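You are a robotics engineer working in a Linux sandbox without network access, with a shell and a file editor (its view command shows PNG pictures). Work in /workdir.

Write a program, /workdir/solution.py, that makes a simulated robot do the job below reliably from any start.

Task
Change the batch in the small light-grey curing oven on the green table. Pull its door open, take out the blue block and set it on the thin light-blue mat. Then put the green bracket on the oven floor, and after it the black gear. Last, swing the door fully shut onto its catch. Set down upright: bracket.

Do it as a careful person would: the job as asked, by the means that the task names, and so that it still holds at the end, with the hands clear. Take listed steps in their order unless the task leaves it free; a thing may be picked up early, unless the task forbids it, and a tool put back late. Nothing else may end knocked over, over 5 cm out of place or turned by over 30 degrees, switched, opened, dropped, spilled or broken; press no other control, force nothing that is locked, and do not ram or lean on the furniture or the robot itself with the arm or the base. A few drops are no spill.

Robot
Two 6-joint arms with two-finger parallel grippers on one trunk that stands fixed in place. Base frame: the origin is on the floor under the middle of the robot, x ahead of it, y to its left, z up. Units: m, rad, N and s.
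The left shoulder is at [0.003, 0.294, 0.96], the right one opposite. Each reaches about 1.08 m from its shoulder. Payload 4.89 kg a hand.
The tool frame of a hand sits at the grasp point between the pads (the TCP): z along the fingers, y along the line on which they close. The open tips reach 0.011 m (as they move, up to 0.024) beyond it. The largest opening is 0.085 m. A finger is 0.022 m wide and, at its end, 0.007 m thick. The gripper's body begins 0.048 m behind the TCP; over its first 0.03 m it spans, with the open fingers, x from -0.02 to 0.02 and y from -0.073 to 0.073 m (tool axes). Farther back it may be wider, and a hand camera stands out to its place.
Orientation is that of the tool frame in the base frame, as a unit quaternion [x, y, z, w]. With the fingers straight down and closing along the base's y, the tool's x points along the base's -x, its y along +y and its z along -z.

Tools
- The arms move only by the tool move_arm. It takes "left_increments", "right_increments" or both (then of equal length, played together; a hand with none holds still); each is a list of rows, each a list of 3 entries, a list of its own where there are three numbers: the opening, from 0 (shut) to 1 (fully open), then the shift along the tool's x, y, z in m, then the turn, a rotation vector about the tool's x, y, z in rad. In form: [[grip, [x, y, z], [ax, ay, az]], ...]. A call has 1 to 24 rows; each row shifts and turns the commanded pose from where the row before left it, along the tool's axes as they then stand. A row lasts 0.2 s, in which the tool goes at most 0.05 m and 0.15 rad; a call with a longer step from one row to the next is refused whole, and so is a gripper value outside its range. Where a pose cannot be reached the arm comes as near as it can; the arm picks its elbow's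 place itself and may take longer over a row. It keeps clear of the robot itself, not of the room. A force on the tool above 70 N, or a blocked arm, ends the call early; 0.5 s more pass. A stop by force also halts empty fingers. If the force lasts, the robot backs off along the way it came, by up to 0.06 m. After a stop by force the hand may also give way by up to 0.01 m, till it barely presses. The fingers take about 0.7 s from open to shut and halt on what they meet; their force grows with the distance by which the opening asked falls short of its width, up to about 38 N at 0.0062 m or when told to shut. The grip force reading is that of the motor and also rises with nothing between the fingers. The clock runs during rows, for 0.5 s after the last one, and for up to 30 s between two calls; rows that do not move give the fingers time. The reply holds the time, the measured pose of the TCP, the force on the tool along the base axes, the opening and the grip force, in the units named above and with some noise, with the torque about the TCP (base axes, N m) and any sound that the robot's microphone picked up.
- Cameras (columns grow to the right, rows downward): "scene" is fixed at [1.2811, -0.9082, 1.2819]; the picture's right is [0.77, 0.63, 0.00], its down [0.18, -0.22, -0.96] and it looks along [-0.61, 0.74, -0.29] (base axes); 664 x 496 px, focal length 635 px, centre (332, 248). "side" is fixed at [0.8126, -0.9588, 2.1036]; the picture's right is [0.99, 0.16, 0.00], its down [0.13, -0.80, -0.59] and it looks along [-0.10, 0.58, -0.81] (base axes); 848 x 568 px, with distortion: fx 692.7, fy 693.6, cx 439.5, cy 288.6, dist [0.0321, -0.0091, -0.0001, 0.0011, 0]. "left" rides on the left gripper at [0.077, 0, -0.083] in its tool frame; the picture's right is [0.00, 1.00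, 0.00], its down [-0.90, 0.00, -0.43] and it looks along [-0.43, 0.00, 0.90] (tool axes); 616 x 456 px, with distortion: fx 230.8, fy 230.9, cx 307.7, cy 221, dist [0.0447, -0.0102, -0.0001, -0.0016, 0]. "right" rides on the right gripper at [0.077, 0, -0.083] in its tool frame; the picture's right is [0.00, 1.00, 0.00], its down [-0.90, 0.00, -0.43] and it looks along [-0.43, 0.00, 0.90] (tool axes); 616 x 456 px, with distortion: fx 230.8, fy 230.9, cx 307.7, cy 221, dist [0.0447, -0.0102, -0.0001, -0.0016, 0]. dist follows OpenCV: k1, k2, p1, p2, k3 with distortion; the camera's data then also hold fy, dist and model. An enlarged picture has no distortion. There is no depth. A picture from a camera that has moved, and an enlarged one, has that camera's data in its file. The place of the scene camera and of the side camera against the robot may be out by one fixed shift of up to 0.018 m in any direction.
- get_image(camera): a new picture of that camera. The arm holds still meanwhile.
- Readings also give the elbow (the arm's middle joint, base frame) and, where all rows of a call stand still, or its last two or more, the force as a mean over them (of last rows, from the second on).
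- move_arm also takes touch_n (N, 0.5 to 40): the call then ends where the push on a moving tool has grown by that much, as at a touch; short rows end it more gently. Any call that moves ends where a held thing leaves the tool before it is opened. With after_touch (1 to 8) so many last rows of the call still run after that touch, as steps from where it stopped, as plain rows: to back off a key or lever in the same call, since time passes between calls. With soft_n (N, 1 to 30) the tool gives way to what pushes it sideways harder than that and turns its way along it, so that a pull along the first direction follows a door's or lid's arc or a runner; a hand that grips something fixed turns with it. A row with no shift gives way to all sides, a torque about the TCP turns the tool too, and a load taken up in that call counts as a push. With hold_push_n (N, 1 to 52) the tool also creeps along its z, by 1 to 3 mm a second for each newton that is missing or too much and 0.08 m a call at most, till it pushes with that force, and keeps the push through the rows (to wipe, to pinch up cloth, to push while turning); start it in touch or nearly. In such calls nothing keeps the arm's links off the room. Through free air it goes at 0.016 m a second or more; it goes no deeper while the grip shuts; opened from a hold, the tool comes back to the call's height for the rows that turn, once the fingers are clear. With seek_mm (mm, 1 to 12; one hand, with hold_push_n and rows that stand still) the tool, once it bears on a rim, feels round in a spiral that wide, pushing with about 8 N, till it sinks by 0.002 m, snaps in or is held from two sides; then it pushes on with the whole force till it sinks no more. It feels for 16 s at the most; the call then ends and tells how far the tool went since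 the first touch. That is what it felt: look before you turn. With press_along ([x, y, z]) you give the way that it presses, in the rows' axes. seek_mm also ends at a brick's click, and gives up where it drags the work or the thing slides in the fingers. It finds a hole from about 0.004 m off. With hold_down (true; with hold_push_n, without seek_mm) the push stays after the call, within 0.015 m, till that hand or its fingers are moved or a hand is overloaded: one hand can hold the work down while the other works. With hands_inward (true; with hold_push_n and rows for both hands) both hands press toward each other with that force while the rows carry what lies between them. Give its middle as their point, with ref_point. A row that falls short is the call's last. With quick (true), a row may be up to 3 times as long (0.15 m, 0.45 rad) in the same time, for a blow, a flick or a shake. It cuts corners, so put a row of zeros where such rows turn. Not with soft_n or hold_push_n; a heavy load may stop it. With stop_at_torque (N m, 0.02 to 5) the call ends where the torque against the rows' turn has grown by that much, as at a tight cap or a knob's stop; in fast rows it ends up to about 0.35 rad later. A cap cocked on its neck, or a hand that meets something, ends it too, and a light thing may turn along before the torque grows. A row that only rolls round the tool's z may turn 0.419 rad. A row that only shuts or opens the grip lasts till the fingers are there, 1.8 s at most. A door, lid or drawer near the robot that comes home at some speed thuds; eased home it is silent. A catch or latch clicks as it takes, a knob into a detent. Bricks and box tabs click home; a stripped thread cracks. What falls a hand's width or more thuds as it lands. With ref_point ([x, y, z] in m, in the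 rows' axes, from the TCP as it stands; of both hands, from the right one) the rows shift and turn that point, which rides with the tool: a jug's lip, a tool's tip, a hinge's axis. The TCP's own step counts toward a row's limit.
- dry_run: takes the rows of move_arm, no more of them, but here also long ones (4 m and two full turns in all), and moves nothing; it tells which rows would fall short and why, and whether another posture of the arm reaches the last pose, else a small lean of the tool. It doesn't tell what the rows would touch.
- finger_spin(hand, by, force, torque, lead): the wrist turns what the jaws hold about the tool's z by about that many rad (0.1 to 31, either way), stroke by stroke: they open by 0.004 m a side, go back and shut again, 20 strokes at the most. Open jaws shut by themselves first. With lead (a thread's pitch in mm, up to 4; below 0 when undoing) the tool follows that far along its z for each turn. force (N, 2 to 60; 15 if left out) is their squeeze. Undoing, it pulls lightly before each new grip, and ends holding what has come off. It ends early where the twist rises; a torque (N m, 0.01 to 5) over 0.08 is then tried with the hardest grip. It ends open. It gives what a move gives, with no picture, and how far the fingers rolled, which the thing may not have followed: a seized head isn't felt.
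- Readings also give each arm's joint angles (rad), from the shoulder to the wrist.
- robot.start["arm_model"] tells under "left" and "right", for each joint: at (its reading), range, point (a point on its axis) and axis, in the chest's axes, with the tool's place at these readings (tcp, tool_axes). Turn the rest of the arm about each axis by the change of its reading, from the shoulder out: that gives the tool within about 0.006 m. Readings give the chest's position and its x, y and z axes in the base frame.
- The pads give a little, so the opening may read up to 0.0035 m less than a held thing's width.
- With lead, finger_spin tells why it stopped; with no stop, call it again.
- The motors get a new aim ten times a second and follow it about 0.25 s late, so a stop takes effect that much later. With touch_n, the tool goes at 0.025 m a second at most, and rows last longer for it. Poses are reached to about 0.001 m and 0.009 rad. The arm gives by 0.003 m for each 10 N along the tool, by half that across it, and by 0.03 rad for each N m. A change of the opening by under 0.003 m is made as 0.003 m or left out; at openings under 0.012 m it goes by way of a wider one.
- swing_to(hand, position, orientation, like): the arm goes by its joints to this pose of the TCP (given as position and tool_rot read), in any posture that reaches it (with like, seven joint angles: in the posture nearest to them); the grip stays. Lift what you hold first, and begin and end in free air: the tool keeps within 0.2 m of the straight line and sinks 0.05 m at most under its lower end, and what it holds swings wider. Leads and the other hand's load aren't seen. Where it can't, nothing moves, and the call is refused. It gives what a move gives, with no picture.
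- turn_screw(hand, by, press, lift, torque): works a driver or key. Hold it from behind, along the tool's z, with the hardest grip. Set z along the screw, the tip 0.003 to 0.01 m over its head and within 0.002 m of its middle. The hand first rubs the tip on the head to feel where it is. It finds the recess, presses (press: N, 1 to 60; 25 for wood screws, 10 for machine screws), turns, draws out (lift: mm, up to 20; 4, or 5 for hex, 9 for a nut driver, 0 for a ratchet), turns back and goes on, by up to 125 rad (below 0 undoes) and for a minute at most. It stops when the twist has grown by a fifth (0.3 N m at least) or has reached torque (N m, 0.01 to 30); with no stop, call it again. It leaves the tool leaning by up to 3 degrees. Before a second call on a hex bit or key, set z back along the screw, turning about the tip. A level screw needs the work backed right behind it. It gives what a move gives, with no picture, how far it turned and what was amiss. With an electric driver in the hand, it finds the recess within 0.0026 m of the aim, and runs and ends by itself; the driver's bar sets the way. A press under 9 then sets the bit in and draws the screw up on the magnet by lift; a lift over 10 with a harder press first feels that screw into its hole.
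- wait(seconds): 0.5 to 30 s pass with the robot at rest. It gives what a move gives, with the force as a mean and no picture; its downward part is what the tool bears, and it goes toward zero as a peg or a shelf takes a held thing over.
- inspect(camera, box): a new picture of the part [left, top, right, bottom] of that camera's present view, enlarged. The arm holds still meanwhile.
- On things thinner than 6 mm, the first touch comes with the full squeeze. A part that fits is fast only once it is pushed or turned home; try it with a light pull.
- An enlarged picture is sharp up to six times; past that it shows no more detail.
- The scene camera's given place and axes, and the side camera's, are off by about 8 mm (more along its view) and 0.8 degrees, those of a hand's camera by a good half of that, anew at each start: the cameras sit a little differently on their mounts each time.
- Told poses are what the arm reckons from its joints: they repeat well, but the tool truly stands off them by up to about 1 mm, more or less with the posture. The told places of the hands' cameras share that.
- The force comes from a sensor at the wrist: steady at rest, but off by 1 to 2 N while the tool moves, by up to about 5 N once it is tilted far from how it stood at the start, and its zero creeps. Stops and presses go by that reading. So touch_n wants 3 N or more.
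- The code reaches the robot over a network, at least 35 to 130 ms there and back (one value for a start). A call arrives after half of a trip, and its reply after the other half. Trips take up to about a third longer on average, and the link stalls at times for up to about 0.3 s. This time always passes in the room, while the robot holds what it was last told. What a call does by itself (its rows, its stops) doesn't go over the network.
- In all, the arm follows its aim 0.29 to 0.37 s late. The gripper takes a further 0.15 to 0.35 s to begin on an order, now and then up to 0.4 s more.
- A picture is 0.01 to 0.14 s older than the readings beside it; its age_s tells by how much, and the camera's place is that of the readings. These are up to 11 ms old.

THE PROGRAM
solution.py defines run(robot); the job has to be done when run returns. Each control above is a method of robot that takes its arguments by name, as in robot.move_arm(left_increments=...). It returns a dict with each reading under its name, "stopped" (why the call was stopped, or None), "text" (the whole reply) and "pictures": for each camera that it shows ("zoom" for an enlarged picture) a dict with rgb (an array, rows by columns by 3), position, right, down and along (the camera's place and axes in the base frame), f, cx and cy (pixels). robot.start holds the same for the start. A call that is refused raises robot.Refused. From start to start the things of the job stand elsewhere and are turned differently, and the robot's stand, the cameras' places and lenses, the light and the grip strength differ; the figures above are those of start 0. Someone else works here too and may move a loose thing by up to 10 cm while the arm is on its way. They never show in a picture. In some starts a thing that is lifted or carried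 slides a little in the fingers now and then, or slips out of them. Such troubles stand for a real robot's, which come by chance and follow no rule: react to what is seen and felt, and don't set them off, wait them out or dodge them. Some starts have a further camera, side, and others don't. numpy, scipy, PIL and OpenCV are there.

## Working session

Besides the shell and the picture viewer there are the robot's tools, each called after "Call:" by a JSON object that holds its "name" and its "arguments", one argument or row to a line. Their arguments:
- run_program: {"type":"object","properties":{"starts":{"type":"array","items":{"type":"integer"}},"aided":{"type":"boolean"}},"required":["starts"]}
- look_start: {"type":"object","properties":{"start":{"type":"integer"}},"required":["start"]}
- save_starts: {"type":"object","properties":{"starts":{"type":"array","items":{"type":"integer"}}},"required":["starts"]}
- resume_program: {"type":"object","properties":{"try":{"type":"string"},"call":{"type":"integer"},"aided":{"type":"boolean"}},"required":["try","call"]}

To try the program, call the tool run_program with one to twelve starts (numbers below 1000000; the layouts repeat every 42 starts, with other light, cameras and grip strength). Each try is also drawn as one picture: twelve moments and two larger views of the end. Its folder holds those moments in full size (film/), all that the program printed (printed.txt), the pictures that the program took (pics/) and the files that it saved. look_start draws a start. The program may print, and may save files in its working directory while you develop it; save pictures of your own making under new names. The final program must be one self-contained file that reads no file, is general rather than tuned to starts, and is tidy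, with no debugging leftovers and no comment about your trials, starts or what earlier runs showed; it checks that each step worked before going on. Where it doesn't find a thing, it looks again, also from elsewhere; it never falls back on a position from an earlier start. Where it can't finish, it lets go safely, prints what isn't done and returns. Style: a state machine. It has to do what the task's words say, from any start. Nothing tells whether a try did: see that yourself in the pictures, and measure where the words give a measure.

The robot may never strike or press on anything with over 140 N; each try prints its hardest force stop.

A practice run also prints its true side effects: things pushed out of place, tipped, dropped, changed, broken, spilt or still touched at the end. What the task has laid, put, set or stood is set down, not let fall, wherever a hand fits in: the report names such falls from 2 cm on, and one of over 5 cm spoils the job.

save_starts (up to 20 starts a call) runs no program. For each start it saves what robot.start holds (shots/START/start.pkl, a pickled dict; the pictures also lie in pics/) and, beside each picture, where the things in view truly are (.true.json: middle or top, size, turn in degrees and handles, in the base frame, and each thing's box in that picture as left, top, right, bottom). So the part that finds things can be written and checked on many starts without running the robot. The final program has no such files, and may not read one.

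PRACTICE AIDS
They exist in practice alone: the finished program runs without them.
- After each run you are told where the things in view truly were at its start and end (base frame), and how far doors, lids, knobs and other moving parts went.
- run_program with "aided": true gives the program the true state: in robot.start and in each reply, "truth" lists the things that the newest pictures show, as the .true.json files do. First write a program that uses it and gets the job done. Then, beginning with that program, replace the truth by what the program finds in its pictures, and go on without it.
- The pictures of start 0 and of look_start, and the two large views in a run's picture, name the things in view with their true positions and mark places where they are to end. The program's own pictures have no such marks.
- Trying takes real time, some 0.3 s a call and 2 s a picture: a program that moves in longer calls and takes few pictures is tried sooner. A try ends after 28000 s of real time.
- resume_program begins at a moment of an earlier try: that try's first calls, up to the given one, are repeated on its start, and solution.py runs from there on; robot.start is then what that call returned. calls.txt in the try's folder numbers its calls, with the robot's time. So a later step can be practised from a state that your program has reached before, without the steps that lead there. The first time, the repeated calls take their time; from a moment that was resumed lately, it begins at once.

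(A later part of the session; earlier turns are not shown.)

```bash
cd /workdir; mkdir -p dev; cat > dev/summ.py <<'E'
import json,glob,pickle,numpy as np,sys,os
def truth(s):
    T={}
    for f in glob.glob(f'/workdir/shots/{s}/pics/*.true.json'):
        for t in json.load(open(f))['things']: T[t['name']]=t
    return T
if __name__=='__main__':
  for s in range(46):
    if not os.path.exists(f'/workdir/shots/{s}'): continue
    T=truth(s); st=pickle.load(open(f'/workdir/shots/{s}/start.pkl','rb'))
    d=T.get('curing oven door')
    o=f"{s:2d} cz={st['chest position'][2]:.2f} "
    if d:
        c=np.array(d['centre']);p=np.array(d['pivot']);h=np.array(d['handles'][0])
        o+=f"piv={p} h={h} ax={d['axis'][2]} r={np.linalg.norm((h-p)[:2]):.3f} ang={np.degrees(np.arctan2(*(c-p)[1::-1])):.0f} {d['shut_open']} now={d['now']}"
    print(o)
    for n,t in T.items():
        if n!='curing oven door': print('      ',n,t.get('centre'),t.get('size'),t.get('yaw'),t.get('foot_top_z'))
E
python3 dev/summ.py
```

```text
 0 cz=0.96 piv=[0.567 0.168 0.93 ] h=[ 0.725 -0.036  1.049] ax=-1.0 r=0.258 ang=-41 [0.0, 105.0] now=0.0
       repair mat [0.53, -0.1, 0.901] [0.25, 0.4, 0.003] -128.0 [0.9, 0.903]
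       freshly painted bracket [0.991, -0.514, 0.93] [0.1, 0.05, 0.06] -135.0 [0.9, 0.96]
       greasy gear [0.77, -0.236, 0.92] [0.059, 0.059, 0.04] -39.0 [0.9, 0.94]
       strap buckle [0.574, -0.155, 0.909] [0.126, 0.023, 0.013] -120.0 [0.903, 0.916]
 1 cz=0.96 piv=[0.673 0.204 0.93 ] h=[0.832 0.    1.049] ax=-1.0 r=0.259 ang=-42 [0.0, 105.0] now=0.0
       repair mat [0.646, -0.021, 0.901] [0.25, 0.4, 0.003] 48.0 [0.9, 0.903]
       freshly painted bracket [0.795, -0.231, 0.93] [0.1, 0.05, 0.06] 57.0 [0.9, 0.96]
       greasy gear [0.847, -0.34, 0.92] [0.059, 0.059, 0.04] 148.0 [0.9, 0.94]
       strap buckle [0.605, 0.036, 0.909] [0.126, 0.023, 0.013] 56.0 [0.903, 0.916]
 2 cz=0.96 piv=[0.496 0.097 0.93 ] h=[ 0.655 -0.106  1.049] ax=-1.0 r=0.258 ang=-41 [0.0, 105.0] now=0.0
       powder-coated block [0.801, 0.176, 0.952] [0.09, 0.05, 0.025] -94.0 [0.94, 0.965]
       repair mat [0.448, -0.109, 0.901] [0.25, 0.4, 0.003] 135.0 [0.9, 0.903]
       freshly painted bracket [0.678, -0.369, 0.93] [0.1, 0.05, 0.06] 17.0 [0.9, 0.96]
       greasy gear [0.849, -0.183, 0.922] [0.059, 0.059, 0.04] 45.0 [0.899, 0.944]
       strap buckle [0.389, -0.147, 0.909] [0.126, 0.023, 0.013] 143.0 [0.903, 0.916]
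       curing oven dial [0.75, -0.142, 1.03] None None None
       wooden box corner [0.812, -0.289, 0.935] [0.12, 0.08, 0.07] -45.0 [0.9, 0.97]
 3 cz=0.96 piv=[0.92  0.468 0.93 ] h=[0.888 0.212 1.049] ax=-1.0 r=0.258 ang=-87 [0.0, 105.0] now=0.0
       powder-coated block [1.031, 0.293, 0.952] [0.09, 0.05, 0.025] 166.0 [0.94, 0.965]
       repair mat [0.743, 0.267, 0.901] [0.25, 0.4, 0.003] -171.0 [0.9, 0.903]
       freshly painted bracket [0.713, -0.097, 0.93] [0.1, 0.05, 0.06] -172.0 [0.9, 0.96]
       greasy gear [0.664, 0.007, 0.92] [0.059, 0.059, 0.04] 35.0 [0.9, 0.94]
 4 cz=0.96 piv=[0.532 0.133 0.93 ] h=[ 0.69  -0.071  1.049] ax=-1.0 r=0.258 ang=-41 [0.0, 105.0] now=0.0
       powder-coated block [0.76, 0.247, 0.952] [0.09, 0.05, 0.025] -87.0 [0.94, 0.965]
       repair mat [0.589, -0.158, 0.901] [0.25, 0.4, 0.003] -117.0 [0.9, 0.903]
       freshly painted bracket [0.73, -0.462, 0.93] [0.1, 0.05, 0.06] 143.0 [0.9, 0.96]
       floor of the curing oven None [0.22, 0.22] -45.0 None
       greasy gear [0.838, -0.449, 0.92] [0.059, 0.059, 0.04] -104.0 [0.9, 0.94]
       strap buckle [0.644, -0.202, 0.909] [0.126, 0.023, 0.013] -109.0 [0.903, 0.916]
       curing oven dial [0.785, -0.106, 1.03] None None None
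 5 cz=0.96 piv=[0.673 0.204 0.93 ] h=[0.832 0.    1.049] ax=-1.0 r=0.259 ang=-42 [0.0, 105.0] now=0.0
       powder-coated block [0.899, 0.089, 0.952] [0.09, 0.05, 0.025] -178.0 [0.94, 0.965]
       repair mat [0.721, -0.099, 0.901] [0.25, 0.4, 0.003] 135.0 [0.9, 0.903]
       freshly painted bracket [0.827, -0.269, 0.93] [0.1, 0.05, 0.06] 89.0 [0.9, 0.96]
       greasy gear [0.914, -0.194, 0.92] [0.059, 0.059, 0.04] -43.0 [0.9, 0.94]
       strap buckle [0.662, -0.137, 0.909] [0.126, 0.023, 0.013] 143.0 [0.903, 0.916]
 6 cz=0.96 piv=[0.602 0.204 0.93 ] h=[0.761 0.    1.049] ax=-1.0 r=0.259 ang=-42 [0.0, 105.0] now=0.0
       powder-coated block [0.864, 0.123, 0.952] [0.09, 0.05, 0.025] -169.0 [0.94, 0.965]
       repair mat [0.557, -0.017, 0.901] [0.25, 0.4, 0.003] 61.0 [0.9, 0.903]
       freshly painted bracket [0.902, -0.342, 0.93] [0.1, 0.05, 0.06] 140.0 [0.9, 0.96]
       greasy gear [0.727, -0.201, 0.92] [0.059, 0.059, 0.04] 88.0 [0.9, 0.94]
       strap buckle [0.504, 0.029, 0.909] [0.126, 0.023, 0.013] 69.0 [0.903, 0.916]
 7 cz=0.96 piv=[ 0.487 -0.744  0.93 ] h=[ 0.283 -0.902  1.049] ax=-1.0 r=0.258 ang=-131 [0.0, 105.0] now=0.0
       powder-coated block [0.483, -1.01, 0.952] [0.09, 0.05, 0.025] -160.0 [0.94, 0.965]
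       repair mat [0.296, -0.679, 0.901] [0.25, 0.4, 0.003] 45.0 [0.9, 0.903]
       freshly painted bracket [0.035, -0.8, 0.93] [0.1, 0.05, 0.06] 110.0 [0.9, 0.96]
       greasy gear [0.208, -0.838, 0.92] [0.059, 0.059, 0.04] 111.0 [0.9, 0.94]
       strap buckle [0.259, -0.62, 0.909] [0.126, 0.023, 0.013] 53.0 [0.903, 0.916]
 8 cz=0.96 piv=[0.673 0.204 0.93 ] h=[0.832 0.    1.049] ax=-1.0 r=0.259 ang=-42 [0.0, 105.0] now=0.0
       repair mat [0.595, 0.027, 0.901] [0.25, 0.4, 0.003] 135.0 [0.9, 0.903]
       freshly painted bracket [0.86, -0.229, 0.93] [0.1, 0.05, 0.06] 7.0 [0.9, 0.96]
       greasy gear [0.655, -0.178, 0.92] [0.059, 0.059, 0.04] -53.0 [0.9, 0.94]
       strap buckle [0.536, -0.011, 0.909] [0.126, 0.023, 0.013] 143.0 [0.903, 0.916]
 9 cz=0.96 piv=[0.532 0.133 0.93 ] h=[ 0.69  -0.071  1.049] ax=-1.0 r=0.258 ang=-41 [0.0, 105.0] now=0.0
       repair mat [0.449, -0.039, 0.901] [0.25, 0.4, 0.003] 135.0 [0.9, 0.903]
       freshly painted bracket [0.795, -0.397, 0.93] [0.1, 0.05, 0.06] 41.0 [0.9, 0.96]
       greasy gear [0.573, -0.247, 0.92] [0.059, 0.059, 0.04] 132.0 [0.9, 0.94]
       strap buckle [0.39, -0.077, 0.909] [0.126, 0.023, 0.013] 143.0 [0.903, 0.916]
       curing oven dial [0.785, -0.106, 1.03] None None None
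       wooden box corner [0.813, -0.219, 0.935] [0.12, 0.08, 0.07] -45.0 [0.9, 0.97]
10 cz=0.96 piv=[0.673 0.204 0.93 ] h=[0.832 0.    1.049] ax=-1.0 r=0.259 ang=-42 [0.0, 105.0] now=0.0
       powder-coated block [0.882, 0.1, 0.952] [0.09, 0.05, 0.025] 91.0 [0.94, 0.965]
       repair mat [0.653, -0.028, 0.901] [0.25, 0.4, 0.003] 60.0 [0.9, 0.903]
       freshly painted bracket [0.893, -0.384, 0.93] [0.1, 0.05, 0.06] 70.0 [0.9, 0.96]
       greasy gear [0.789, -0.289, 0.92] [0.059, 0.059, 0.04] -53.0 [0.9, 0.94]
       strap buckle [0.6, 0.02, 0.909] [0.126, 0.023, 0.013] 68.0 [0.903, 0.916]
11 cz=0.96 piv=[0.567 0.097 0.93 ] h=[ 0.725 -0.106  1.049] ax=-1.0 r=0.257 ang=-41 [0.0, 105.0] now=0.0
       powder-coated block [0.754, 0.037, 0.952] [0.09, 0.05, 0.025] -12.0 [0.94, 0.965]
       repair mat [0.559, -0.196, 0.901] [0.25, 0.4, 0.003] -134.0 [0.9, 0.903]
       freshly painted bracket [0.963, -0.589, 0.93] [0.1, 0.05, 0.06] -30.0 [0.9, 0.96]
       greasy gear [0.842, -0.258, 0.92] [0.059, 0.059, 0.04] -88.0 [0.9, 0.94]
       strap buckle [0.598, -0.255, 0.909] [0.126, 0.023, 0.013] -126.0 [0.903, 0.916]
12 cz=0.96 piv=[ 0.558 -0.814  0.93 ] h=[ 0.354 -0.973  1.049] ax=-1.0 r=0.259 ang=-132 [0.0, 105.0] now=0.0
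       repair mat [0.364, -0.753, 0.901] [0.25, 0.4, 0.003] 45.0 [0.9, 0.903]
       freshly painted bracket [0.21, -0.947, 0.93] [0.1, 0.05, 0.06] 11.0 [0.9, 0.96]
       floor of the curing oven None [0.22, 0.22] -135.0 None
       greasy gear [-0.011, -1.063, 0.92] [0.059, 0.059, 0.04] -54.0 [0.9, 0.94]
       strap buckle [0.326, -0.695, 0.909] [0.126, 0.023, 0.013] 53.0 [0.903, 0.916]
       curing oven dial [0.319, -1.068, 1.03] None None None
       wooden box corner [0.184, -1.118, 0.935] [0.12, 0.08, 0.07] -135.0 [0.9, 0.97]
       assembly table left top drawer [0.269, -0.948, 0.786] None None None
13 cz=0.96 piv=[0.602 0.133 0.93 ] h=[ 0.761 -0.071  1.049] ax=-1.0 r=0.259 ang=-41 [0.0, 105.0] now=0.0
       powder-coated block [0.918, 0.121, 0.952] [0.09, 0.05, 0.025] -64.0 [0.94, 0.965]
       repair mat [0.625, -0.14, 0.901] [0.25, 0.4, 0.003] 33.0 [0.9, 0.903]
       freshly painted bracket [0.81, -0.476, 0.93] [0.1, 0.05, 0.06] -10.0 [0.9, 0.96]
       greasy gear [0.991, -0.519, 0.92] [0.059, 0.059, 0.04] 149.0 [0.9, 0.94]
       strap buckle [0.6, -0.074, 0.909] [0.126, 0.023, 0.013] 41.0 [0.903, 0.916]
14 cz=0.96 piv=[0.461 0.911 0.93 ] h=[0.62  0.707 1.049] ax=-1.0 r=0.259 ang=-41 [0.0, 105.0] now=0.0
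       repair mat [0.502, 0.615, 0.901] [0.25, 0.4, 0.003] 135.0 [0.9, 0.903]
       freshly painted bracket [0.831, 0.251, 0.93] [0.1, 0.05, 0.06] -120.0 [0.9, 0.96]
       greasy gear [0.6, 0.448, 0.92] [0.059, 0.059, 0.04] 1.0 [0.9, 0.94]
15 cz=0.96 piv=[0.602 0.133 0.93 ] h=[ 0.761 -0.071  1.049] ax=-1.0 r=0.259 ang=-41 [0.0, 105.0] now=0.0
       powder-coated block [0.885, 0.187, 0.952] [0.09, 0.05, 0.025] 159.0 [0.94, 0.965]
       repair mat [0.587, -0.109, 0.901] [0.25, 0.4, 0.003] 58.0 [0.9, 0.903]
       freshly painted bracket [0.879, -0.414, 0.93] [0.1, 0.05, 0.06] 175.0 [0.9, 0.96]
       greasy gear [0.953, -0.504, 0.92] [0.059, 0.059, 0.04] 154.0 [0.9, 0.94]
       strap buckle [0.537, -0.06, 0.909] [0.126, 0.023, 0.013] 66.0 [0.903, 0.916]
16 cz=0.96 piv=[0.32  0.981 0.93 ] h=[0.478 0.778 1.049] ax=-1.0 r=0.257 ang=-41 [0.0, 105.0] now=0.0
       repair mat [0.281, 0.766, 0.901] [0.25, 0.4, 0.003] 135.0 [0.9, 0.903]
       freshly painted bracket [0.349, 0.606, 0.93] [0.1, 0.05, 0.06] 37.0 [0.9, 0.96]
       greasy gear [0.548, 0.66, 0.92] [0.059, 0.059, 0.04] 162.0 [0.9, 0.94]
17 cz=0.96 piv=[0.567 0.098 0.93 ] h=[ 0.725 -0.106  1.049] ax=-1.0 r=0.258 ang=-42 [0.0, 105.0] now=0.0
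       powder-coated block [0.887, 0.059, 0.952] [0.09, 0.05, 0.025] 16.0 [0.94, 0.965]
       repair mat [0.552, -0.142, 0.901] [0.25, 0.4, 0.003] 135.0 [0.9, 0.903]
       freshly painted bracket [0.737, -0.314, 0.93] [0.1, 0.05, 0.06] 53.0 [0.9, 0.96]
       floor of the curing oven None [0.22, 0.22] -45.0 None
       greasy gear [0.844, -0.44, 0.92] [0.059, 0.059, 0.04] -138.0 [0.9, 0.94]
       strap buckle [0.493, -0.18, 0.909] [0.126, 0.023, 0.013] 143.0 [0.903, 0.916]
       curing oven dial [0.82, -0.141, 1.03] None None None
       wooden box corner [0.916, -0.322, 0.935] [0.12, 0.08, 0.07] -45.0 [0.9, 0.97]
18 cz=0.96 piv=[0.567 0.168 0.93 ] h=[ 0.725 -0.036  1.049] ax=-1.0 r=0.258 ang=-41 [0.0, 105.0] now=0.0
       repair mat [0.5, -0.02, 0.901] [0.25, 0.4, 0.003] 135.0 [0.9, 0.903]
       freshly painted bracket [0.829, -0.34, 0.93] [0.1, 0.05, 0.06] 93.0 [0.9, 0.96]
       greasy gear [0.65, -0.195, 0.92] [0.059, 0.059, 0.04] -109.0 [0.9, 0.94]
       strap buckle [0.442, -0.057, 0.909] [0.126, 0.023, 0.013] 143.0 [0.903, 0.916]
       curing oven dial [0.82, -0.071, 1.03] None None None
19 cz=0.96 piv=[0.532 0.133 0.93 ] h=[ 0.69  -0.071  1.049] ax=-1.0 r=0.258 ang=-41 [0.0, 105.0] now=0.0
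       repair mat [0.502, -0.092, 0.901] [0.25, 0.4, 0.003] 33.0 [0.9, 0.903]
       freshly painted bracket [0.766, -0.446, 0.93] [0.1, 0.05, 0.06] -167.0 [0.9, 0.96]
       floor of the curing oven None [0.22, 0.22] -45.0 None
       greasy gear [0.928, -0.163, 0.92] [0.059, 0.059, 0.04] -46.0 [0.9, 0.94]
       strap buckle [0.477, -0.026, 0.909] [0.126, 0.023, 0.013] 41.0 [0.903, 0.916]
       curing oven dial [0.785, -0.106, 1.03] None None None
20 cz=0.96 piv=[0.532 0.133 0.93 ] h=[ 0.69  -0.071  1.049] ax=-1.0 r=0.258 ang=-41 [0.0, 105.0] now=0.0
       powder-coated block [0.871, 0.123, 0.952] [0.09, 0.05, 0.025] -110.0 [0.94, 0.965]
       repair mat [0.565, -0.155, 0.901] [0.25, 0.4, 0.003] 135.0 [0.9, 0.903]
       freshly painted bracket [0.696, -0.359, 0.93] [0.1, 0.05, 0.06] -6.0 [0.9, 0.96]
       greasy gear [0.879, -0.233, 0.92] [0.059, 0.059, 0.04] -39.0 [0.9, 0.94]
       strap buckle [0.506, -0.193, 0.909] [0.126, 0.023, 0.013] 143.0 [0.903, 0.916]
21 cz=0.96 piv=[0.92  0.368 0.93 ] h=[0.888 0.112 1.049] ax=-1.0 r=0.258 ang=-87 [0.0, 105.0] now=0.0
       repair mat [0.744, 0.244, 0.901] [0.25, 0.4, 0.003] -8.0 [0.9, 0.903]
       freshly painted bracket [0.655, -0.057, 0.93] [0.1, 0.05, 0.06] 13.0 [0.9, 0.96]
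       greasy gear [0.668, -0.179, 0.92] [0.059, 0.059, 0.04] -98.0 [0.9, 0.94]
       strap buckle [0.769, 0.31, 0.909] [0.126, 0.023, 0.013] 0.0 [0.903, 0.916]
22 cz=0.96 piv=[0.602 0.133 0.93 ] h=[ 0.761 -0.071  1.049] ax=-1.0 r=0.259 ang=-41 [0.0, 105.0] now=0.0
       powder-coated block [0.868, 0.074, 0.952] [0.09, 0.05, 0.025] 51.0 [0.94, 0.965]
       repair mat [0.54, -0.06, 0.901] [0.25, 0.4, 0.003] 135.0 [0.9, 0.903]
       freshly painted bracket [0.682, -0.296, 0.93] [0.1, 0.05, 0.06] 18.0 [0.9, 0.96]
       greasy gear [0.67, -0.168, 0.92] [0.059, 0.059, 0.04] 78.0 [0.9, 0.94]
       strap buckle [0.481, -0.097, 0.909] [0.126, 0.023, 0.013] 143.0 [0.903, 0.916]
23 cz=0.96 piv=[0.602 0.204 0.93 ] h=[0.761 0.    1.049] ax=-1.0 r=0.259 ang=-42 [0.0, 105.0] now=0.0
       powder-coated block [0.805, 0.121, 0.952] [0.09, 0.05, 0.025] -101.0 [0.94, 0.965]
       repair mat [0.552, -0.001, 0.901] [0.25, 0.4, 0.003] 135.0 [0.9, 0.903]
       freshly painted bracket [0.71, -0.185, 0.93] [0.1, 0.05, 0.06] -65.0 [0.9, 0.96]
       greasy gear [0.793, -0.34, 0.92] [0.059, 0.059, 0.04] 111.0 [0.9, 0.94]
       strap buckle [0.493, -0.038, 0.909] [0.126, 0.023, 0.013] 143.0 [0.903, 0.916]
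24 cz=0.96 piv=[0.532 0.062 0.93 ] h=[ 0.69  -0.142  1.049] ax=-1.0 r=0.258 ang=-41 [0.0, 105.0] now=0.0
       powder-coated block [0.769, 0.124, 0.952] [0.09, 0.05, 0.025] -113.0 [0.94, 0.965]
       repair mat [0.512, -0.174, 0.901] [0.25, 0.4, 0.003] 135.0 [0.9, 0.903]
       freshly painted bracket [0.781, -0.449, 0.93] [0.1, 0.05, 0.06] 168.0 [0.9, 0.96]
       greasy gear [0.74, -0.282, 0.92] [0.059, 0.059, 0.04] -166.0 [0.9, 0.94]
       strap buckle [0.454, -0.211, 0.909] [0.126, 0.023, 0.013] 143.0 [0.903, 0.916]
       curing oven dial [0.785, -0.177, 1.03] None None None
25 cz=0.96 piv=[0.673 0.133 0.93 ] h=[ 0.832 -0.071  1.049] ax=-1.0 r=0.259 ang=-41 [0.0, 105.0] now=0.0
       powder-coated block [0.968, 0.141, 0.952] [0.09, 0.05, 0.025] -46.0 [0.94, 0.965]
       repair mat [0.65, -0.099, 0.901] [0.25, 0.4, 0.003] 135.0 [0.9, 0.903]
       freshly painted bracket [0.876, -0.367, 0.93] [0.1, 0.05, 0.06] -57.0 [0.9, 0.96]
       greasy gear [0.732, -0.307, 0.92] [0.059, 0.059, 0.04] 159.0 [0.9, 0.94]
       strap buckle [0.591, -0.136, 0.909] [0.126, 0.023, 0.013] 143.0 [0.903, 0.916]
26 cz=0.96 piv=[0.92  0.368 0.93 ] h=[0.888 0.112 1.049] ax=-1.0 r=0.258 ang=-87 [0.0, 105.0] now=0.0
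       powder-coated block [1.125, 0.175, 0.952] [0.09, 0.05, 0.025] -42.0 [0.94, 0.965]
       repair mat [0.738, 0.218, 0.901] [0.25, 0.4, 0.003] -4.0 [0.9, 0.903]
       freshly painted bracket [0.625, -0.052, 0.93] [0.1, 0.05, 0.06] -83.0 [0.9, 0.96]
       greasy gear [0.643, -0.154, 0.92] [0.059, 0.059, 0.04] -15.0 [0.9, 0.94]
       strap buckle [0.758, 0.286, 0.909] [0.126, 0.023, 0.013] 4.0 [0.903, 0.916]
27 cz=0.96 piv=[0.532 0.133 0.93 ] h=[ 0.69  -0.071  1.049] ax=-1.0 r=0.258 ang=-41 [0.0, 105.0] now=0.0
       powder-coated block [0.764, 0.225, 0.952] [0.09, 0.05, 0.025] -41.0 [0.94, 0.965]
       repair mat [0.516, -0.116, 0.901] [0.25, 0.4, 0.003] 41.0 [0.9, 0.903]
       freshly painted bracket [0.798, -0.46, 0.93] [0.1, 0.05, 0.06] -44.0 [0.9, 0.96]
       floor of the curing oven None [0.22, 0.22] -45.0 None
       greasy gear [0.809, -0.349, 0.92] [0.059, 0.059, 0.04] -90.0 [0.9, 0.94]
       strap buckle [0.483, -0.054, 0.909] [0.126, 0.023, 0.013] 49.0 [0.903, 0.916]
       curing oven dial [0.785, -0.106, 1.03] None None None
28 cz=0.96 piv=[0.92  0.568 0.93 ] h=[0.888 0.312 1.049] ax=-1.0 r=0.258 ang=-87 [0.0, 105.0] now=0.0
       powder-coated block [1.023, 0.472, 0.952] [0.09, 0.05, 0.025] -108.0 [0.94, 0.965]
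       repair mat [0.74, 0.491, 0.901] [0.25, 0.4, 0.003] 90.0 [0.9, 0.903]
       freshly painted bracket [0.713, -0.05, 0.93] [0.1, 0.05, 0.06] 69.0 [0.9, 0.96]
       greasy gear [0.678, 0.239, 0.92] [0.059, 0.059, 0.04] 76.0 [0.9, 0.94]
29 cz=0.96 piv=[0.673 0.133 0.93 ] h=[ 0.832 -0.071  1.049] ax=-1.0 r=0.259 ang=-41 [0.0, 105.0] now=0.0
       powder-coated block [0.886, 0.228, 0.952] [0.09, 0.05, 0.025] -69.0 [0.94, 0.965]
       repair mat [0.66, -0.157, 0.901] [0.25, 0.4, 0.003] -141.0 [0.9, 0.903]
       freshly painted bracket [1.058, -0.535, 0.93] [0.1, 0.05, 0.06] 104.0 [0.9, 0.96]
       greasy gear [0.926, -0.373, 0.92] [0.059, 0.059, 0.04] 165.0 [0.9, 0.94]
       strap buckle [0.692, -0.22, 0.909] [0.126, 0.023, 0.013] -133.0 [0.903, 0.916]
30 cz=0.96 piv=[0.673 0.133 0.93 ] h=[ 0.832 -0.071  1.049] ax=-1.0 r=0.259 ang=-41 [0.0, 105.0] now=0.0
       powder-coated block [0.959, 0.219, 0.952] [0.09, 0.05, 0.025] 115.0 [0.94, 0.965]
       repair mat [0.592, -0.041, 0.901] [0.25, 0.4, 0.003] 135.0 [0.9, 0.903]
       freshly painted bracket [0.864, -0.363, 0.93] [0.1, 0.05, 0.06] -97.0 [0.9, 0.96]
       greasy gear [0.812, -0.27, 0.92] [0.059, 0.059, 0.04] -127.0 [0.9, 0.94]
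       strap buckle [0.533, -0.078, 0.909] [0.126, 0.023, 0.013] 143.0 [0.903, 0.916]
31 cz=0.96 piv=[0.532 0.133 0.93 ] h=[ 0.69  -0.071  1.049] ax=-1.0 r=0.258 ang=-41 [0.0, 105.0] now=0.0
       powder-coated block [0.817, 0.122, 0.952] [0.09, 0.05, 0.025] 45.0 [0.94, 0.965]
       repair mat [0.515, -0.095, 0.901] [0.25, 0.4, 0.003] 40.0 [0.9, 0.903]
       freshly painted bracket [0.741, -0.366, 0.93] [0.1, 0.05, 0.06] 17.0 [0.9, 0.96]
       greasy gear [0.894, -0.151, 0.92] [0.059, 0.059, 0.04] -71.0 [0.9, 0.94]
       strap buckle [0.483, -0.032, 0.909] [0.126, 0.023, 0.013] 48.0 [0.903, 0.916]
32 cz=0.96 piv=[0.87  0.718 0.93 ] h=[0.838 0.462 1.049] ax=-1.0 r=0.258 ang=-87 [0.0, 105.0] now=0.0
       powder-coated block [0.984, 0.531, 0.952] [0.09, 0.05, 0.025] 117.0 [0.94, 0.965]
       repair mat [0.669, 0.586, 0.901] [0.25, 0.4, 0.003] -3.0 [0.9, 0.903]
       freshly painted bracket [0.624, 0.072, 0.93] [0.1, 0.05, 0.06] 89.0 [0.9, 0.96]
       greasy gear [0.727, 0.067, 0.92] [0.059, 0.059, 0.04] 177.0 [0.9, 0.94]
       strap buckle [0.688, 0.654, 0.909] [0.126, 0.023, 0.013] 5.0 [0.903, 0.916]
33 cz=0.96 piv=[0.532 0.133 0.93 ] h=[ 0.69  -0.071  1.049] ax=-1.0 r=0.258 ang=-41 [0.0, 105.0] now=0.0
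       powder-coated block [0.838, 0.19, 0.952] [0.09, 0.05, 0.025] 129.0 [0.94, 0.965]
       repair mat [0.502, -0.144, 0.901] [0.25, 0.4, 0.003] -135.0 [0.9, 0.903]
       freshly painted bracket [0.743, -0.302, 0.93] [0.1, 0.05, 0.06] 60.0 [0.9, 0.96]
       greasy gear [0.755, -0.419, 0.92] [0.059, 0.059, 0.04] -104.0 [0.9, 0.94]
       strap buckle [0.54, -0.204, 0.909] [0.126, 0.023, 0.013] -127.0 [0.903, 0.916]
       curing oven dial [0.785, -0.106, 1.03] None None None
       assembly table left top drawer [0.665, -0.155, 0.786] None None None
34 cz=0.96 piv=[ 0.67  -0.282  0.93 ] h=[ 0.638 -0.538  1.049] ax=-1.0 r=0.258 ang=-87 [0.0, 105.0] now=0.0
       repair mat [0.49, -0.388, 0.901] [0.25, 0.4, 0.003] 90.0 [0.9, 0.903]
       freshly painted bracket [0.424, -0.568, 0.93] [0.1, 0.05, 0.06] 156.0 [0.9, 0.96]
       greasy gear [0.402, -0.845, 0.92] [0.059, 0.059, 0.04] 120.0 [0.9, 0.94]
       strap buckle [0.422, -0.373, 0.909] [0.126, 0.023, 0.013] 98.0 [0.903, 0.916]
       curing oven dial [0.68, -0.63, 1.03] None None None
35 cz=0.96 piv=[0.92  0.468 0.93 ] h=[0.888 0.212 1.049] ax=-1.0 r=0.258 ang=-87 [0.0, 105.0] now=0.0
       powder-coated block [1.011, 0.261, 0.952] [0.09, 0.05, 0.025] -54.0 [0.94, 0.965]
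       repair mat [0.751, 0.343, 0.901] [0.25, 0.4, 0.003] -15.0 [0.9, 0.903]
       freshly painted bracket [0.683, 0.077, 0.93] [0.1, 0.05, 0.06] -9.0 [0.9, 0.96]
       greasy gear [0.653, -0.052, 0.92] [0.059, 0.059, 0.04] 66.0 [0.9, 0.94]
       strap buckle [0.783, 0.406, 0.909] [0.126, 0.023, 0.013] -7.0 [0.903, 0.916]
36 cz=0.96 piv=[0.461 0.981 0.93 ] h=[0.62  0.778 1.049] ax=-1.0 r=0.258 ang=-41 [0.0, 105.0] now=0.0
       powder-coated block [0.686, 1.036, 0.952] [0.09, 0.05, 0.025] -31.0 [0.94, 0.965]
       repair mat [0.468, 0.727, 0.901] [0.25, 0.4, 0.003] -157.0 [0.9, 0.903]
       freshly painted bracket [0.71, 0.469, 0.93] [0.1, 0.05, 0.06] -179.0 [0.9, 0.96]
       floor of the curing oven None [0.22, 0.22] -45.0 None
       greasy gear [0.704, 0.691, 0.92] [0.059, 0.059, 0.04] 9.0 [0.9, 0.94]
       strap buckle [0.481, 0.658, 0.909] [0.126, 0.023, 0.013] -149.0 [0.903, 0.916]
       curing oven dial [0.714, 0.742, 1.03] None None None
37 cz=0.96 piv=[0.673 0.062 0.93 ] h=[ 0.832 -0.141  1.049] ax=-1.0 r=0.258 ang=-41 [0.0, 105.0] now=0.0
       powder-coated block [0.919, 0.157, 0.952] [0.09, 0.05, 0.025] -7.0 [0.94, 0.965]
       repair mat [0.678, -0.213, 0.901] [0.25, 0.4, 0.003] 53.0 [0.9, 0.903]
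       freshly painted bracket [0.832, -0.484, 0.93] [0.1, 0.05, 0.06] -77.0 [0.9, 0.96]
       greasy gear [0.968, -0.483, 0.92] [0.059, 0.059, 0.04] -125.0 [0.9, 0.94]
       strap buckle [0.632, -0.159, 0.909] [0.126, 0.023, 0.013] 61.0 [0.903, 0.916]
38 cz=0.96 piv=[0.92  0.468 0.93 ] h=[0.888 0.212 1.049] ax=-1.0 r=0.258 ang=-87 [0.0, 105.0] now=0.0
       repair mat [0.755, 0.245, 0.901] [0.25, 0.4, 0.003] -162.0 [0.9, 0.903]
       freshly painted bracket [0.645, -0.195, 0.93] [0.1, 0.05, 0.06] 115.0 [0.9, 0.96]
       greasy gear [0.776, -0.212, 0.92] [0.059, 0.059, 0.04] -81.0 [0.9, 0.94]
       strap buckle [0.762, 0.175, 0.909] [0.126, 0.023, 0.013] -154.0 [0.903, 0.916]
39 cz=0.96 piv=[0.391 0.981 0.93 ] h=[0.549 0.778 1.049] ax=-1.0 r=0.257 ang=-41 [0.0, 105.0] now=0.0
       repair mat [0.378, 0.735, 0.901] [0.25, 0.4, 0.003] -140.0 [0.9, 0.903]
       freshly painted bracket [0.638, 0.417, 0.93] [0.1, 0.05, 0.06] -139.0 [0.9, 0.96]
       greasy gear [0.574, 0.488, 0.92] [0.059, 0.059, 0.04] -166.0 [0.9, 0.94]
40 cz=0.96 piv=[0.673 0.204 0.93 ] h=[0.832 0.    1.049] ax=-1.0 r=0.259 ang=-42 [0.0, 105.0] now=0.0
       powder-coated block [0.904, 0.107, 0.952] [0.09, 0.05, 0.025] -136.0 [0.94, 0.965]
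       repair mat [0.64, -0.019, 0.901] [0.25, 0.4, 0.003] 135.0 [0.9, 0.903]
       freshly painted bracket [0.766, -0.293, 0.93] [0.1, 0.05, 0.06] -35.0 [0.9, 0.96]
       greasy gear [0.933, -0.39, 0.92] [0.059, 0.059, 0.04] -54.0 [0.9, 0.94]
       strap buckle [0.582, -0.056, 0.909] [0.126, 0.023, 0.013] 143.0 [0.903, 0.916]
41 cz=0.96 piv=[0.602 0.204 0.93 ] h=[0.761 0.    1.049] ax=-1.0 r=0.259 ang=-42 [0.0, 105.0] now=0.0
       powder-coated block [0.78, 0.163, 0.952] [0.09, 0.05, 0.025] 92.0 [0.94, 0.965]
       repair mat [0.585, -0.034, 0.901] [0.25, 0.4, 0.003] 135.0 [0.9, 0.903]
       freshly painted bracket [0.835, -0.349, 0.93] [0.1, 0.05, 0.06] -169.0 [0.9, 0.96]
       greasy gear [0.756, -0.193, 0.92] [0.059, 0.059, 0.04] 2.0 [0.9, 0.94]
       strap buckle [0.526, -0.071, 0.909] [0.126, 0.023, 0.013] 143.0 [0.903, 0.916]
42 cz=0.96 piv=[0.567 0.168 0.93 ] h=[ 0.725 -0.036  1.049] ax=-1.0 r=0.258 ang=-41 [0.0, 105.0] now=0.0
       powder-coated block [0.711, 0.194, 0.952] [0.09, 0.05, 0.025] 117.0 [0.94, 0.965]
       repair mat [0.53, -0.1, 0.901] [0.25, 0.4, 0.003] -128.0 [0.9, 0.903]
       freshly painted bracket [0.991, -0.514, 0.93] [0.1, 0.05, 0.06] -135.0 [0.9, 0.96]
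       greasy gear [0.77, -0.236, 0.92] [0.059, 0.059, 0.04] -39.0 [0.9, 0.94]
       strap buckle [0.574, -0.155, 0.909] [0.126, 0.023, 0.013] -120.0 [0.903, 0.916]
       curing oven dial [0.82, -0.071, 1.03] None None None
43 cz=0.96 piv=[0.673 0.204 0.93 ] h=[0.832 0.    1.049] ax=-1.0 r=0.259 ang=-42 [0.0, 105.0] now=0.0
       repair mat [0.646, -0.021, 0.901] [0.25, 0.4, 0.003] 48.0 [0.9, 0.903]
       freshly painted bracket [0.795, -0.231, 0.93] [0.1, 0.05, 0.06] 57.0 [0.9, 0.96]
       floor of the curing oven None [0.22, 0.22] -45.0 None
       greasy gear [0.847, -0.34, 0.92] [0.059, 0.059, 0.04] 148.0 [0.9, 0.94]
44 cz=0.96 piv=[0.496 0.097 0.93 ] h=[ 0.655 -0.106  1.049] ax=-1.0 r=0.258 ang=-41 [0.0, 105.0] now=0.0
       repair mat [0.448, -0.109, 0.901] [0.25, 0.4, 0.003] 135.0 [0.9, 0.903]
       freshly painted bracket [0.678, -0.369, 0.93] [0.1, 0.05, 0.06] 17.0 [0.9, 0.96]
       greasy gear [0.849, -0.183, 0.922] [0.059, 0.059, 0.04] 45.0 [0.899, 0.944]
       curing oven dial [0.75, -0.142, 1.03] None None None
       strap buckle [0.389, -0.147, 0.909] [0.126, 0.023, 0.013] 143.0 [0.903, 0.916]
       wooden box corner [0.812, -0.289, 0.935] [0.12, 0.08, 0.07] -45.0 [0.9, 0.97]
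       assembly table left top drawer [0.63, -0.191, 0.786] None None None
45 cz=0.96 piv=[0.92  0.468 0.93 ] h=[0.888 0.212 1.049] ax=-1.0 r=0.258 ang=-87 [0.0, 105.0] now=0.0
       repair mat [0.743, 0.267, 0.901] [0.25, 0.4, 0.003] -171.0 [0.9, 0.903]
       freshly painted bracket [0.713, -0.097, 0.93] [0.1, 0.05, 0.06] -172.0 [0.9, 0.96]
       greasy gear [0.664, 0.007, 0.92] [0.059, 0.059, 0.04] 35.0 [0.9, 0.94]
```

```bash
cd /workdir; cat > dev/mont.py <<'E'
import sys,cv2,numpy as np,os
def mont(files,out,cols=3,w=660,labels=None):
    ims=[]
    for i,f in enumerate(files):
        im=cv2.imread(f) if isinstance(f,str) else f
        if im is None: im=np.zeros((100,133,3),np.uint8)
        im=cv2.resize(im,(w,int(w*im.shape[0]/im.shape[1])),interpolation=cv2.INTER_AREA)
        l=labels[i] if labels else (f if isinstance(f,str) else str(i))
        cv2.putText(im,str(l)[-40:],(4,18),0,0.6,(0,0,0),3);cv2.putText(im,str(l)[-40:],(4,18),0,0.6,(0,255,255),1)
        ims.append(im)
    h=max(i.shape[0] for i in ims)
    ims=[np.pad(i,((0,h-i.shape[0]),(0,0),(0,0))) for i in ims]
    while len(ims)%cols: ims.append(np.zeros_like(ims[0]))
    cv2.imwrite(out,np.vstack([np.hstack(ims[i:i+cols]) for i in range(0,len(ims),cols)]))
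if __name__=='__main__':
    mont(sys.argv[4:],sys.argv[1],int(sys.argv[2]),int(sys.argv[3]))
E
python3 dev/mont.py dev/m1.png 4 480 $(for s in 1 2 3 4 5 6 7 8 9 10 11 12 13 14 15 16; do echo shots/$s/pics/000_scene.png; done)
python3 dev/mont.py dev/m2.png 4 480 $(for s in 1 2 3 4 5 6 7 8 9 10 11 13 14 16 17 18; do echo shots/$s/pics/000_side.png; done)
cat shots/4/pics/000_scene.true.json; echo; cat shots/4/pics/000_side.true.json; echo; cat shots/12/pics/000_scene.true.json
```

```text
{"time_s": 0.0, "things": [{"name": "curing oven door", "centre": [0.644, 0.034, 1.049], "handles": [[0.69, -0.071, 1.049]], "moves": "turns", "axis": [0.0, 0.0, -1.0], "pivot": [0.532, 0.133, 0.93], "now": 0.0, "shut_open": [0.0, 105.0], "box": [365, 139, 470, 281]}, {"name": "powder-coated block", "centre": [0.76, 0.247, 0.952], "size": [0.09, 0.05, 0.025], "yaw": -87.0, "tilt": 0, "foot_top_z": [0.94, 0.965], "box": [465, 210, 469, 232]}, {"name": "repair mat", "centre": [0.589, -0.158, 0.901], "size": [0.25, 0.4, 0.003], "yaw": -117.0, "tilt": 0, "foot_top_z": [0.9, 0.903], "box": [257, 263, 498, 365]}, {"name": "freshly painted bracket", "centre": [0.73, -0.462, 0.93], "size": [0.1, 0.05, 0.06], "yaw": 143.0, "tilt": 0, "foot_top_z": [0.9, 0.96], "box": [407, 371, 484, 422]}, {"name": "floor of the curing oven", "top": [0.757, 0.134, 0.94], "size": [0.22, 0.22], "yaw": -45.0}, {"name": "greasy gear", "centre": [0.838, -0.449, 0.92], "size": [0.059, 0.059, 0.04], "yaw": -104.0, "tilt": 0, "foot_top_z": [0.9, 0.94], "box": [496, 375, 539, 415]}, {"name": "strap buckle", "centre": [0.644, -0.202, 0.909], "size": [0.126, 0.023, 0.013], "yaw": -109.0, "tilt": 0, "foot_top_z": [0.903, 0.916], "box": [384, 298, 419, 332]}, {"name": "curing oven dial", "centre": [0.785, -0.106, 1.03], "handles":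 [[0.784, -0.107, 1.03]], "moves": "turns", "axis": [0.71, 0.71, 0.0], "pivot": [0.792, -0.099, 1.03], "now": -0.0, "shut_open": [0.0, 270.0], "box": [474, 232, 492, 249]}]}
{"time_s": 0.0, "things": [{"name": "curing oven door", "centre": [0.644, 0.034, 1.049], "handles": [[0.69, -0.071, 1.049]], "moves": "turns", "axis": [0.0, 0.0, -1.0], "pivot": [0.532, 0.133, 0.93], "now": 0.0, "shut_open": [0.0, 105.0], "box": [501, 102, 610, 287]}, {"name": "powder-coated block", "centre": [0.76, 0.247, 0.952], "size": [0.09, 0.05, 0.025], "yaw": -87.0, "tilt": 0, "foot_top_z": [0.94, 0.965], "box": [600, 178, 614, 200]}, {"name": "repair mat", "centre": [0.589, -0.158, 0.901], "size": [0.25, 0.4, 0.003], "yaw": -117.0, "tilt": 0, "foot_top_z": [0.9, 0.903], "box": [374, 225, 608, 413]}, {"name": "freshly painted bracket", "centre": [0.73, -0.462, 0.93], "size": [0.1, 0.05, 0.06], "yaw": 143.0, "tilt": 0, "foot_top_z": [0.9, 0.96], "box": [483, 439, 554, 509]}, {"name": "floor of the curing oven", "top": [0.757, 0.134, 0.94], "size": [0.22, 0.22], "yaw": -45.0}, {"name": "greasy gear", "centre": [0.838, -0.449, 0.92], "size": [0.059, 0.059, 0.04], "yaw": -104.0, "tilt": 0, "foot_top_z": [0.9, 0.94], "box": [564, 465, 608, 510]}, {"name": "strap buckle", "centre": [0.644, -0.202, 0.909], "size": [0.126, 0.023, 0.013], "yaw": -109.0, "tilt": 0, "foot_top_z": [0.903, 0.916], "box": [485, 304, 529, 354]}, {"name": "curing oven dial", "centre": [0.785, -0.106, 1.03], "handles": [[0.784, -0.107, 1.03]], "moves": "turns", "axis": [0.71, 0.71, 0.0], "pivot": [0.792, -0.099, 1.03], "now": -0.0, "shut_open": [0.0, 270.0], "box": [596, 261, 615, 280]}]}
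{"time_s": 0.0, "things": [{"name": "curing oven door", "centre": [0.458, -0.927, 1.049], "handles": [[0.354, -0.973, 1.049]], "moves": "turns", "axis": [0.0, 0.0, -1.0], "pivot": [0.558, -0.814, 0.93], "now": 0.0, "shut_open": [0.0, 105.0], "box": [436, 129, 539, 278]}, {"name": "repair mat", "centre": [0.364, -0.753, 0.901], "size": [0.25, 0.4, 0.003], "yaw": 45.0, "tilt": 0, "foot_top_z": [0.9, 0.903], "box": [288, 227, 499, 318]}, {"name": "freshly painted bracket", "centre": [0.21, -0.947, 0.93], "size": [0.1, 0.05, 0.06], "yaw": 11.0, "tilt": 0, "foot_top_z": [0.9, 0.96], "box": [456, 302, 488, 336]}, {"name": "floor of the curing oven", "top": [0.559, -1.039, 0.94], "size": [0.22, 0.22], "yaw": -135.0}, {"name": "greasy gear", "centre": [-0.011, -1.063, 0.92], "size": [0.059, 0.059, 0.04], "yaw": -54.0, "tilt": 0, "foot_top_z": [0.9, 0.94], "box": [503, 380, 542, 416]}, {"name": "strap buckle", "centre": [0.326, -0.695, 0.909], "size": [0.126, 0.023, 0.013], "yaw": 53.0, "tilt": 0, "foot_top_z": [0.903, 0.916], "box": [344, 257, 384, 283]}, {"name": "curing oven dial", "centre": [0.319, -1.068, 1.03], "handles": [[0.318, -1.067, 1.03]], "moves": "turns", "axis": [0.71, -0.71, 0.0], "pivot": [0.326, -1.075, 1.03], "now": -0.0, "shut_open": [0.0, 270.0], "box": [536, 238, 554, 254]}, {"name": "wooden box corner", "centre": [0.184, -1.118, 0.935], "size": [0.12, 0.08, 0.07], "yaw": -135.0, "tilt": 0, "foot_top_z": [0.9, 0.97], "box": [522, 292, 605, 367]}, {"name": "assembly table left top drawer", "centre": [0.269, -0.948, 0.786], "handles": [[0.118, -0.797, 0.806]], "moves": "slides", "axis": [-0.71, 0.71, 0.0], "now": 0.0, "shut_open": [0.0, 0.383], "box": [330, 309, 498, 484]}]}
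```

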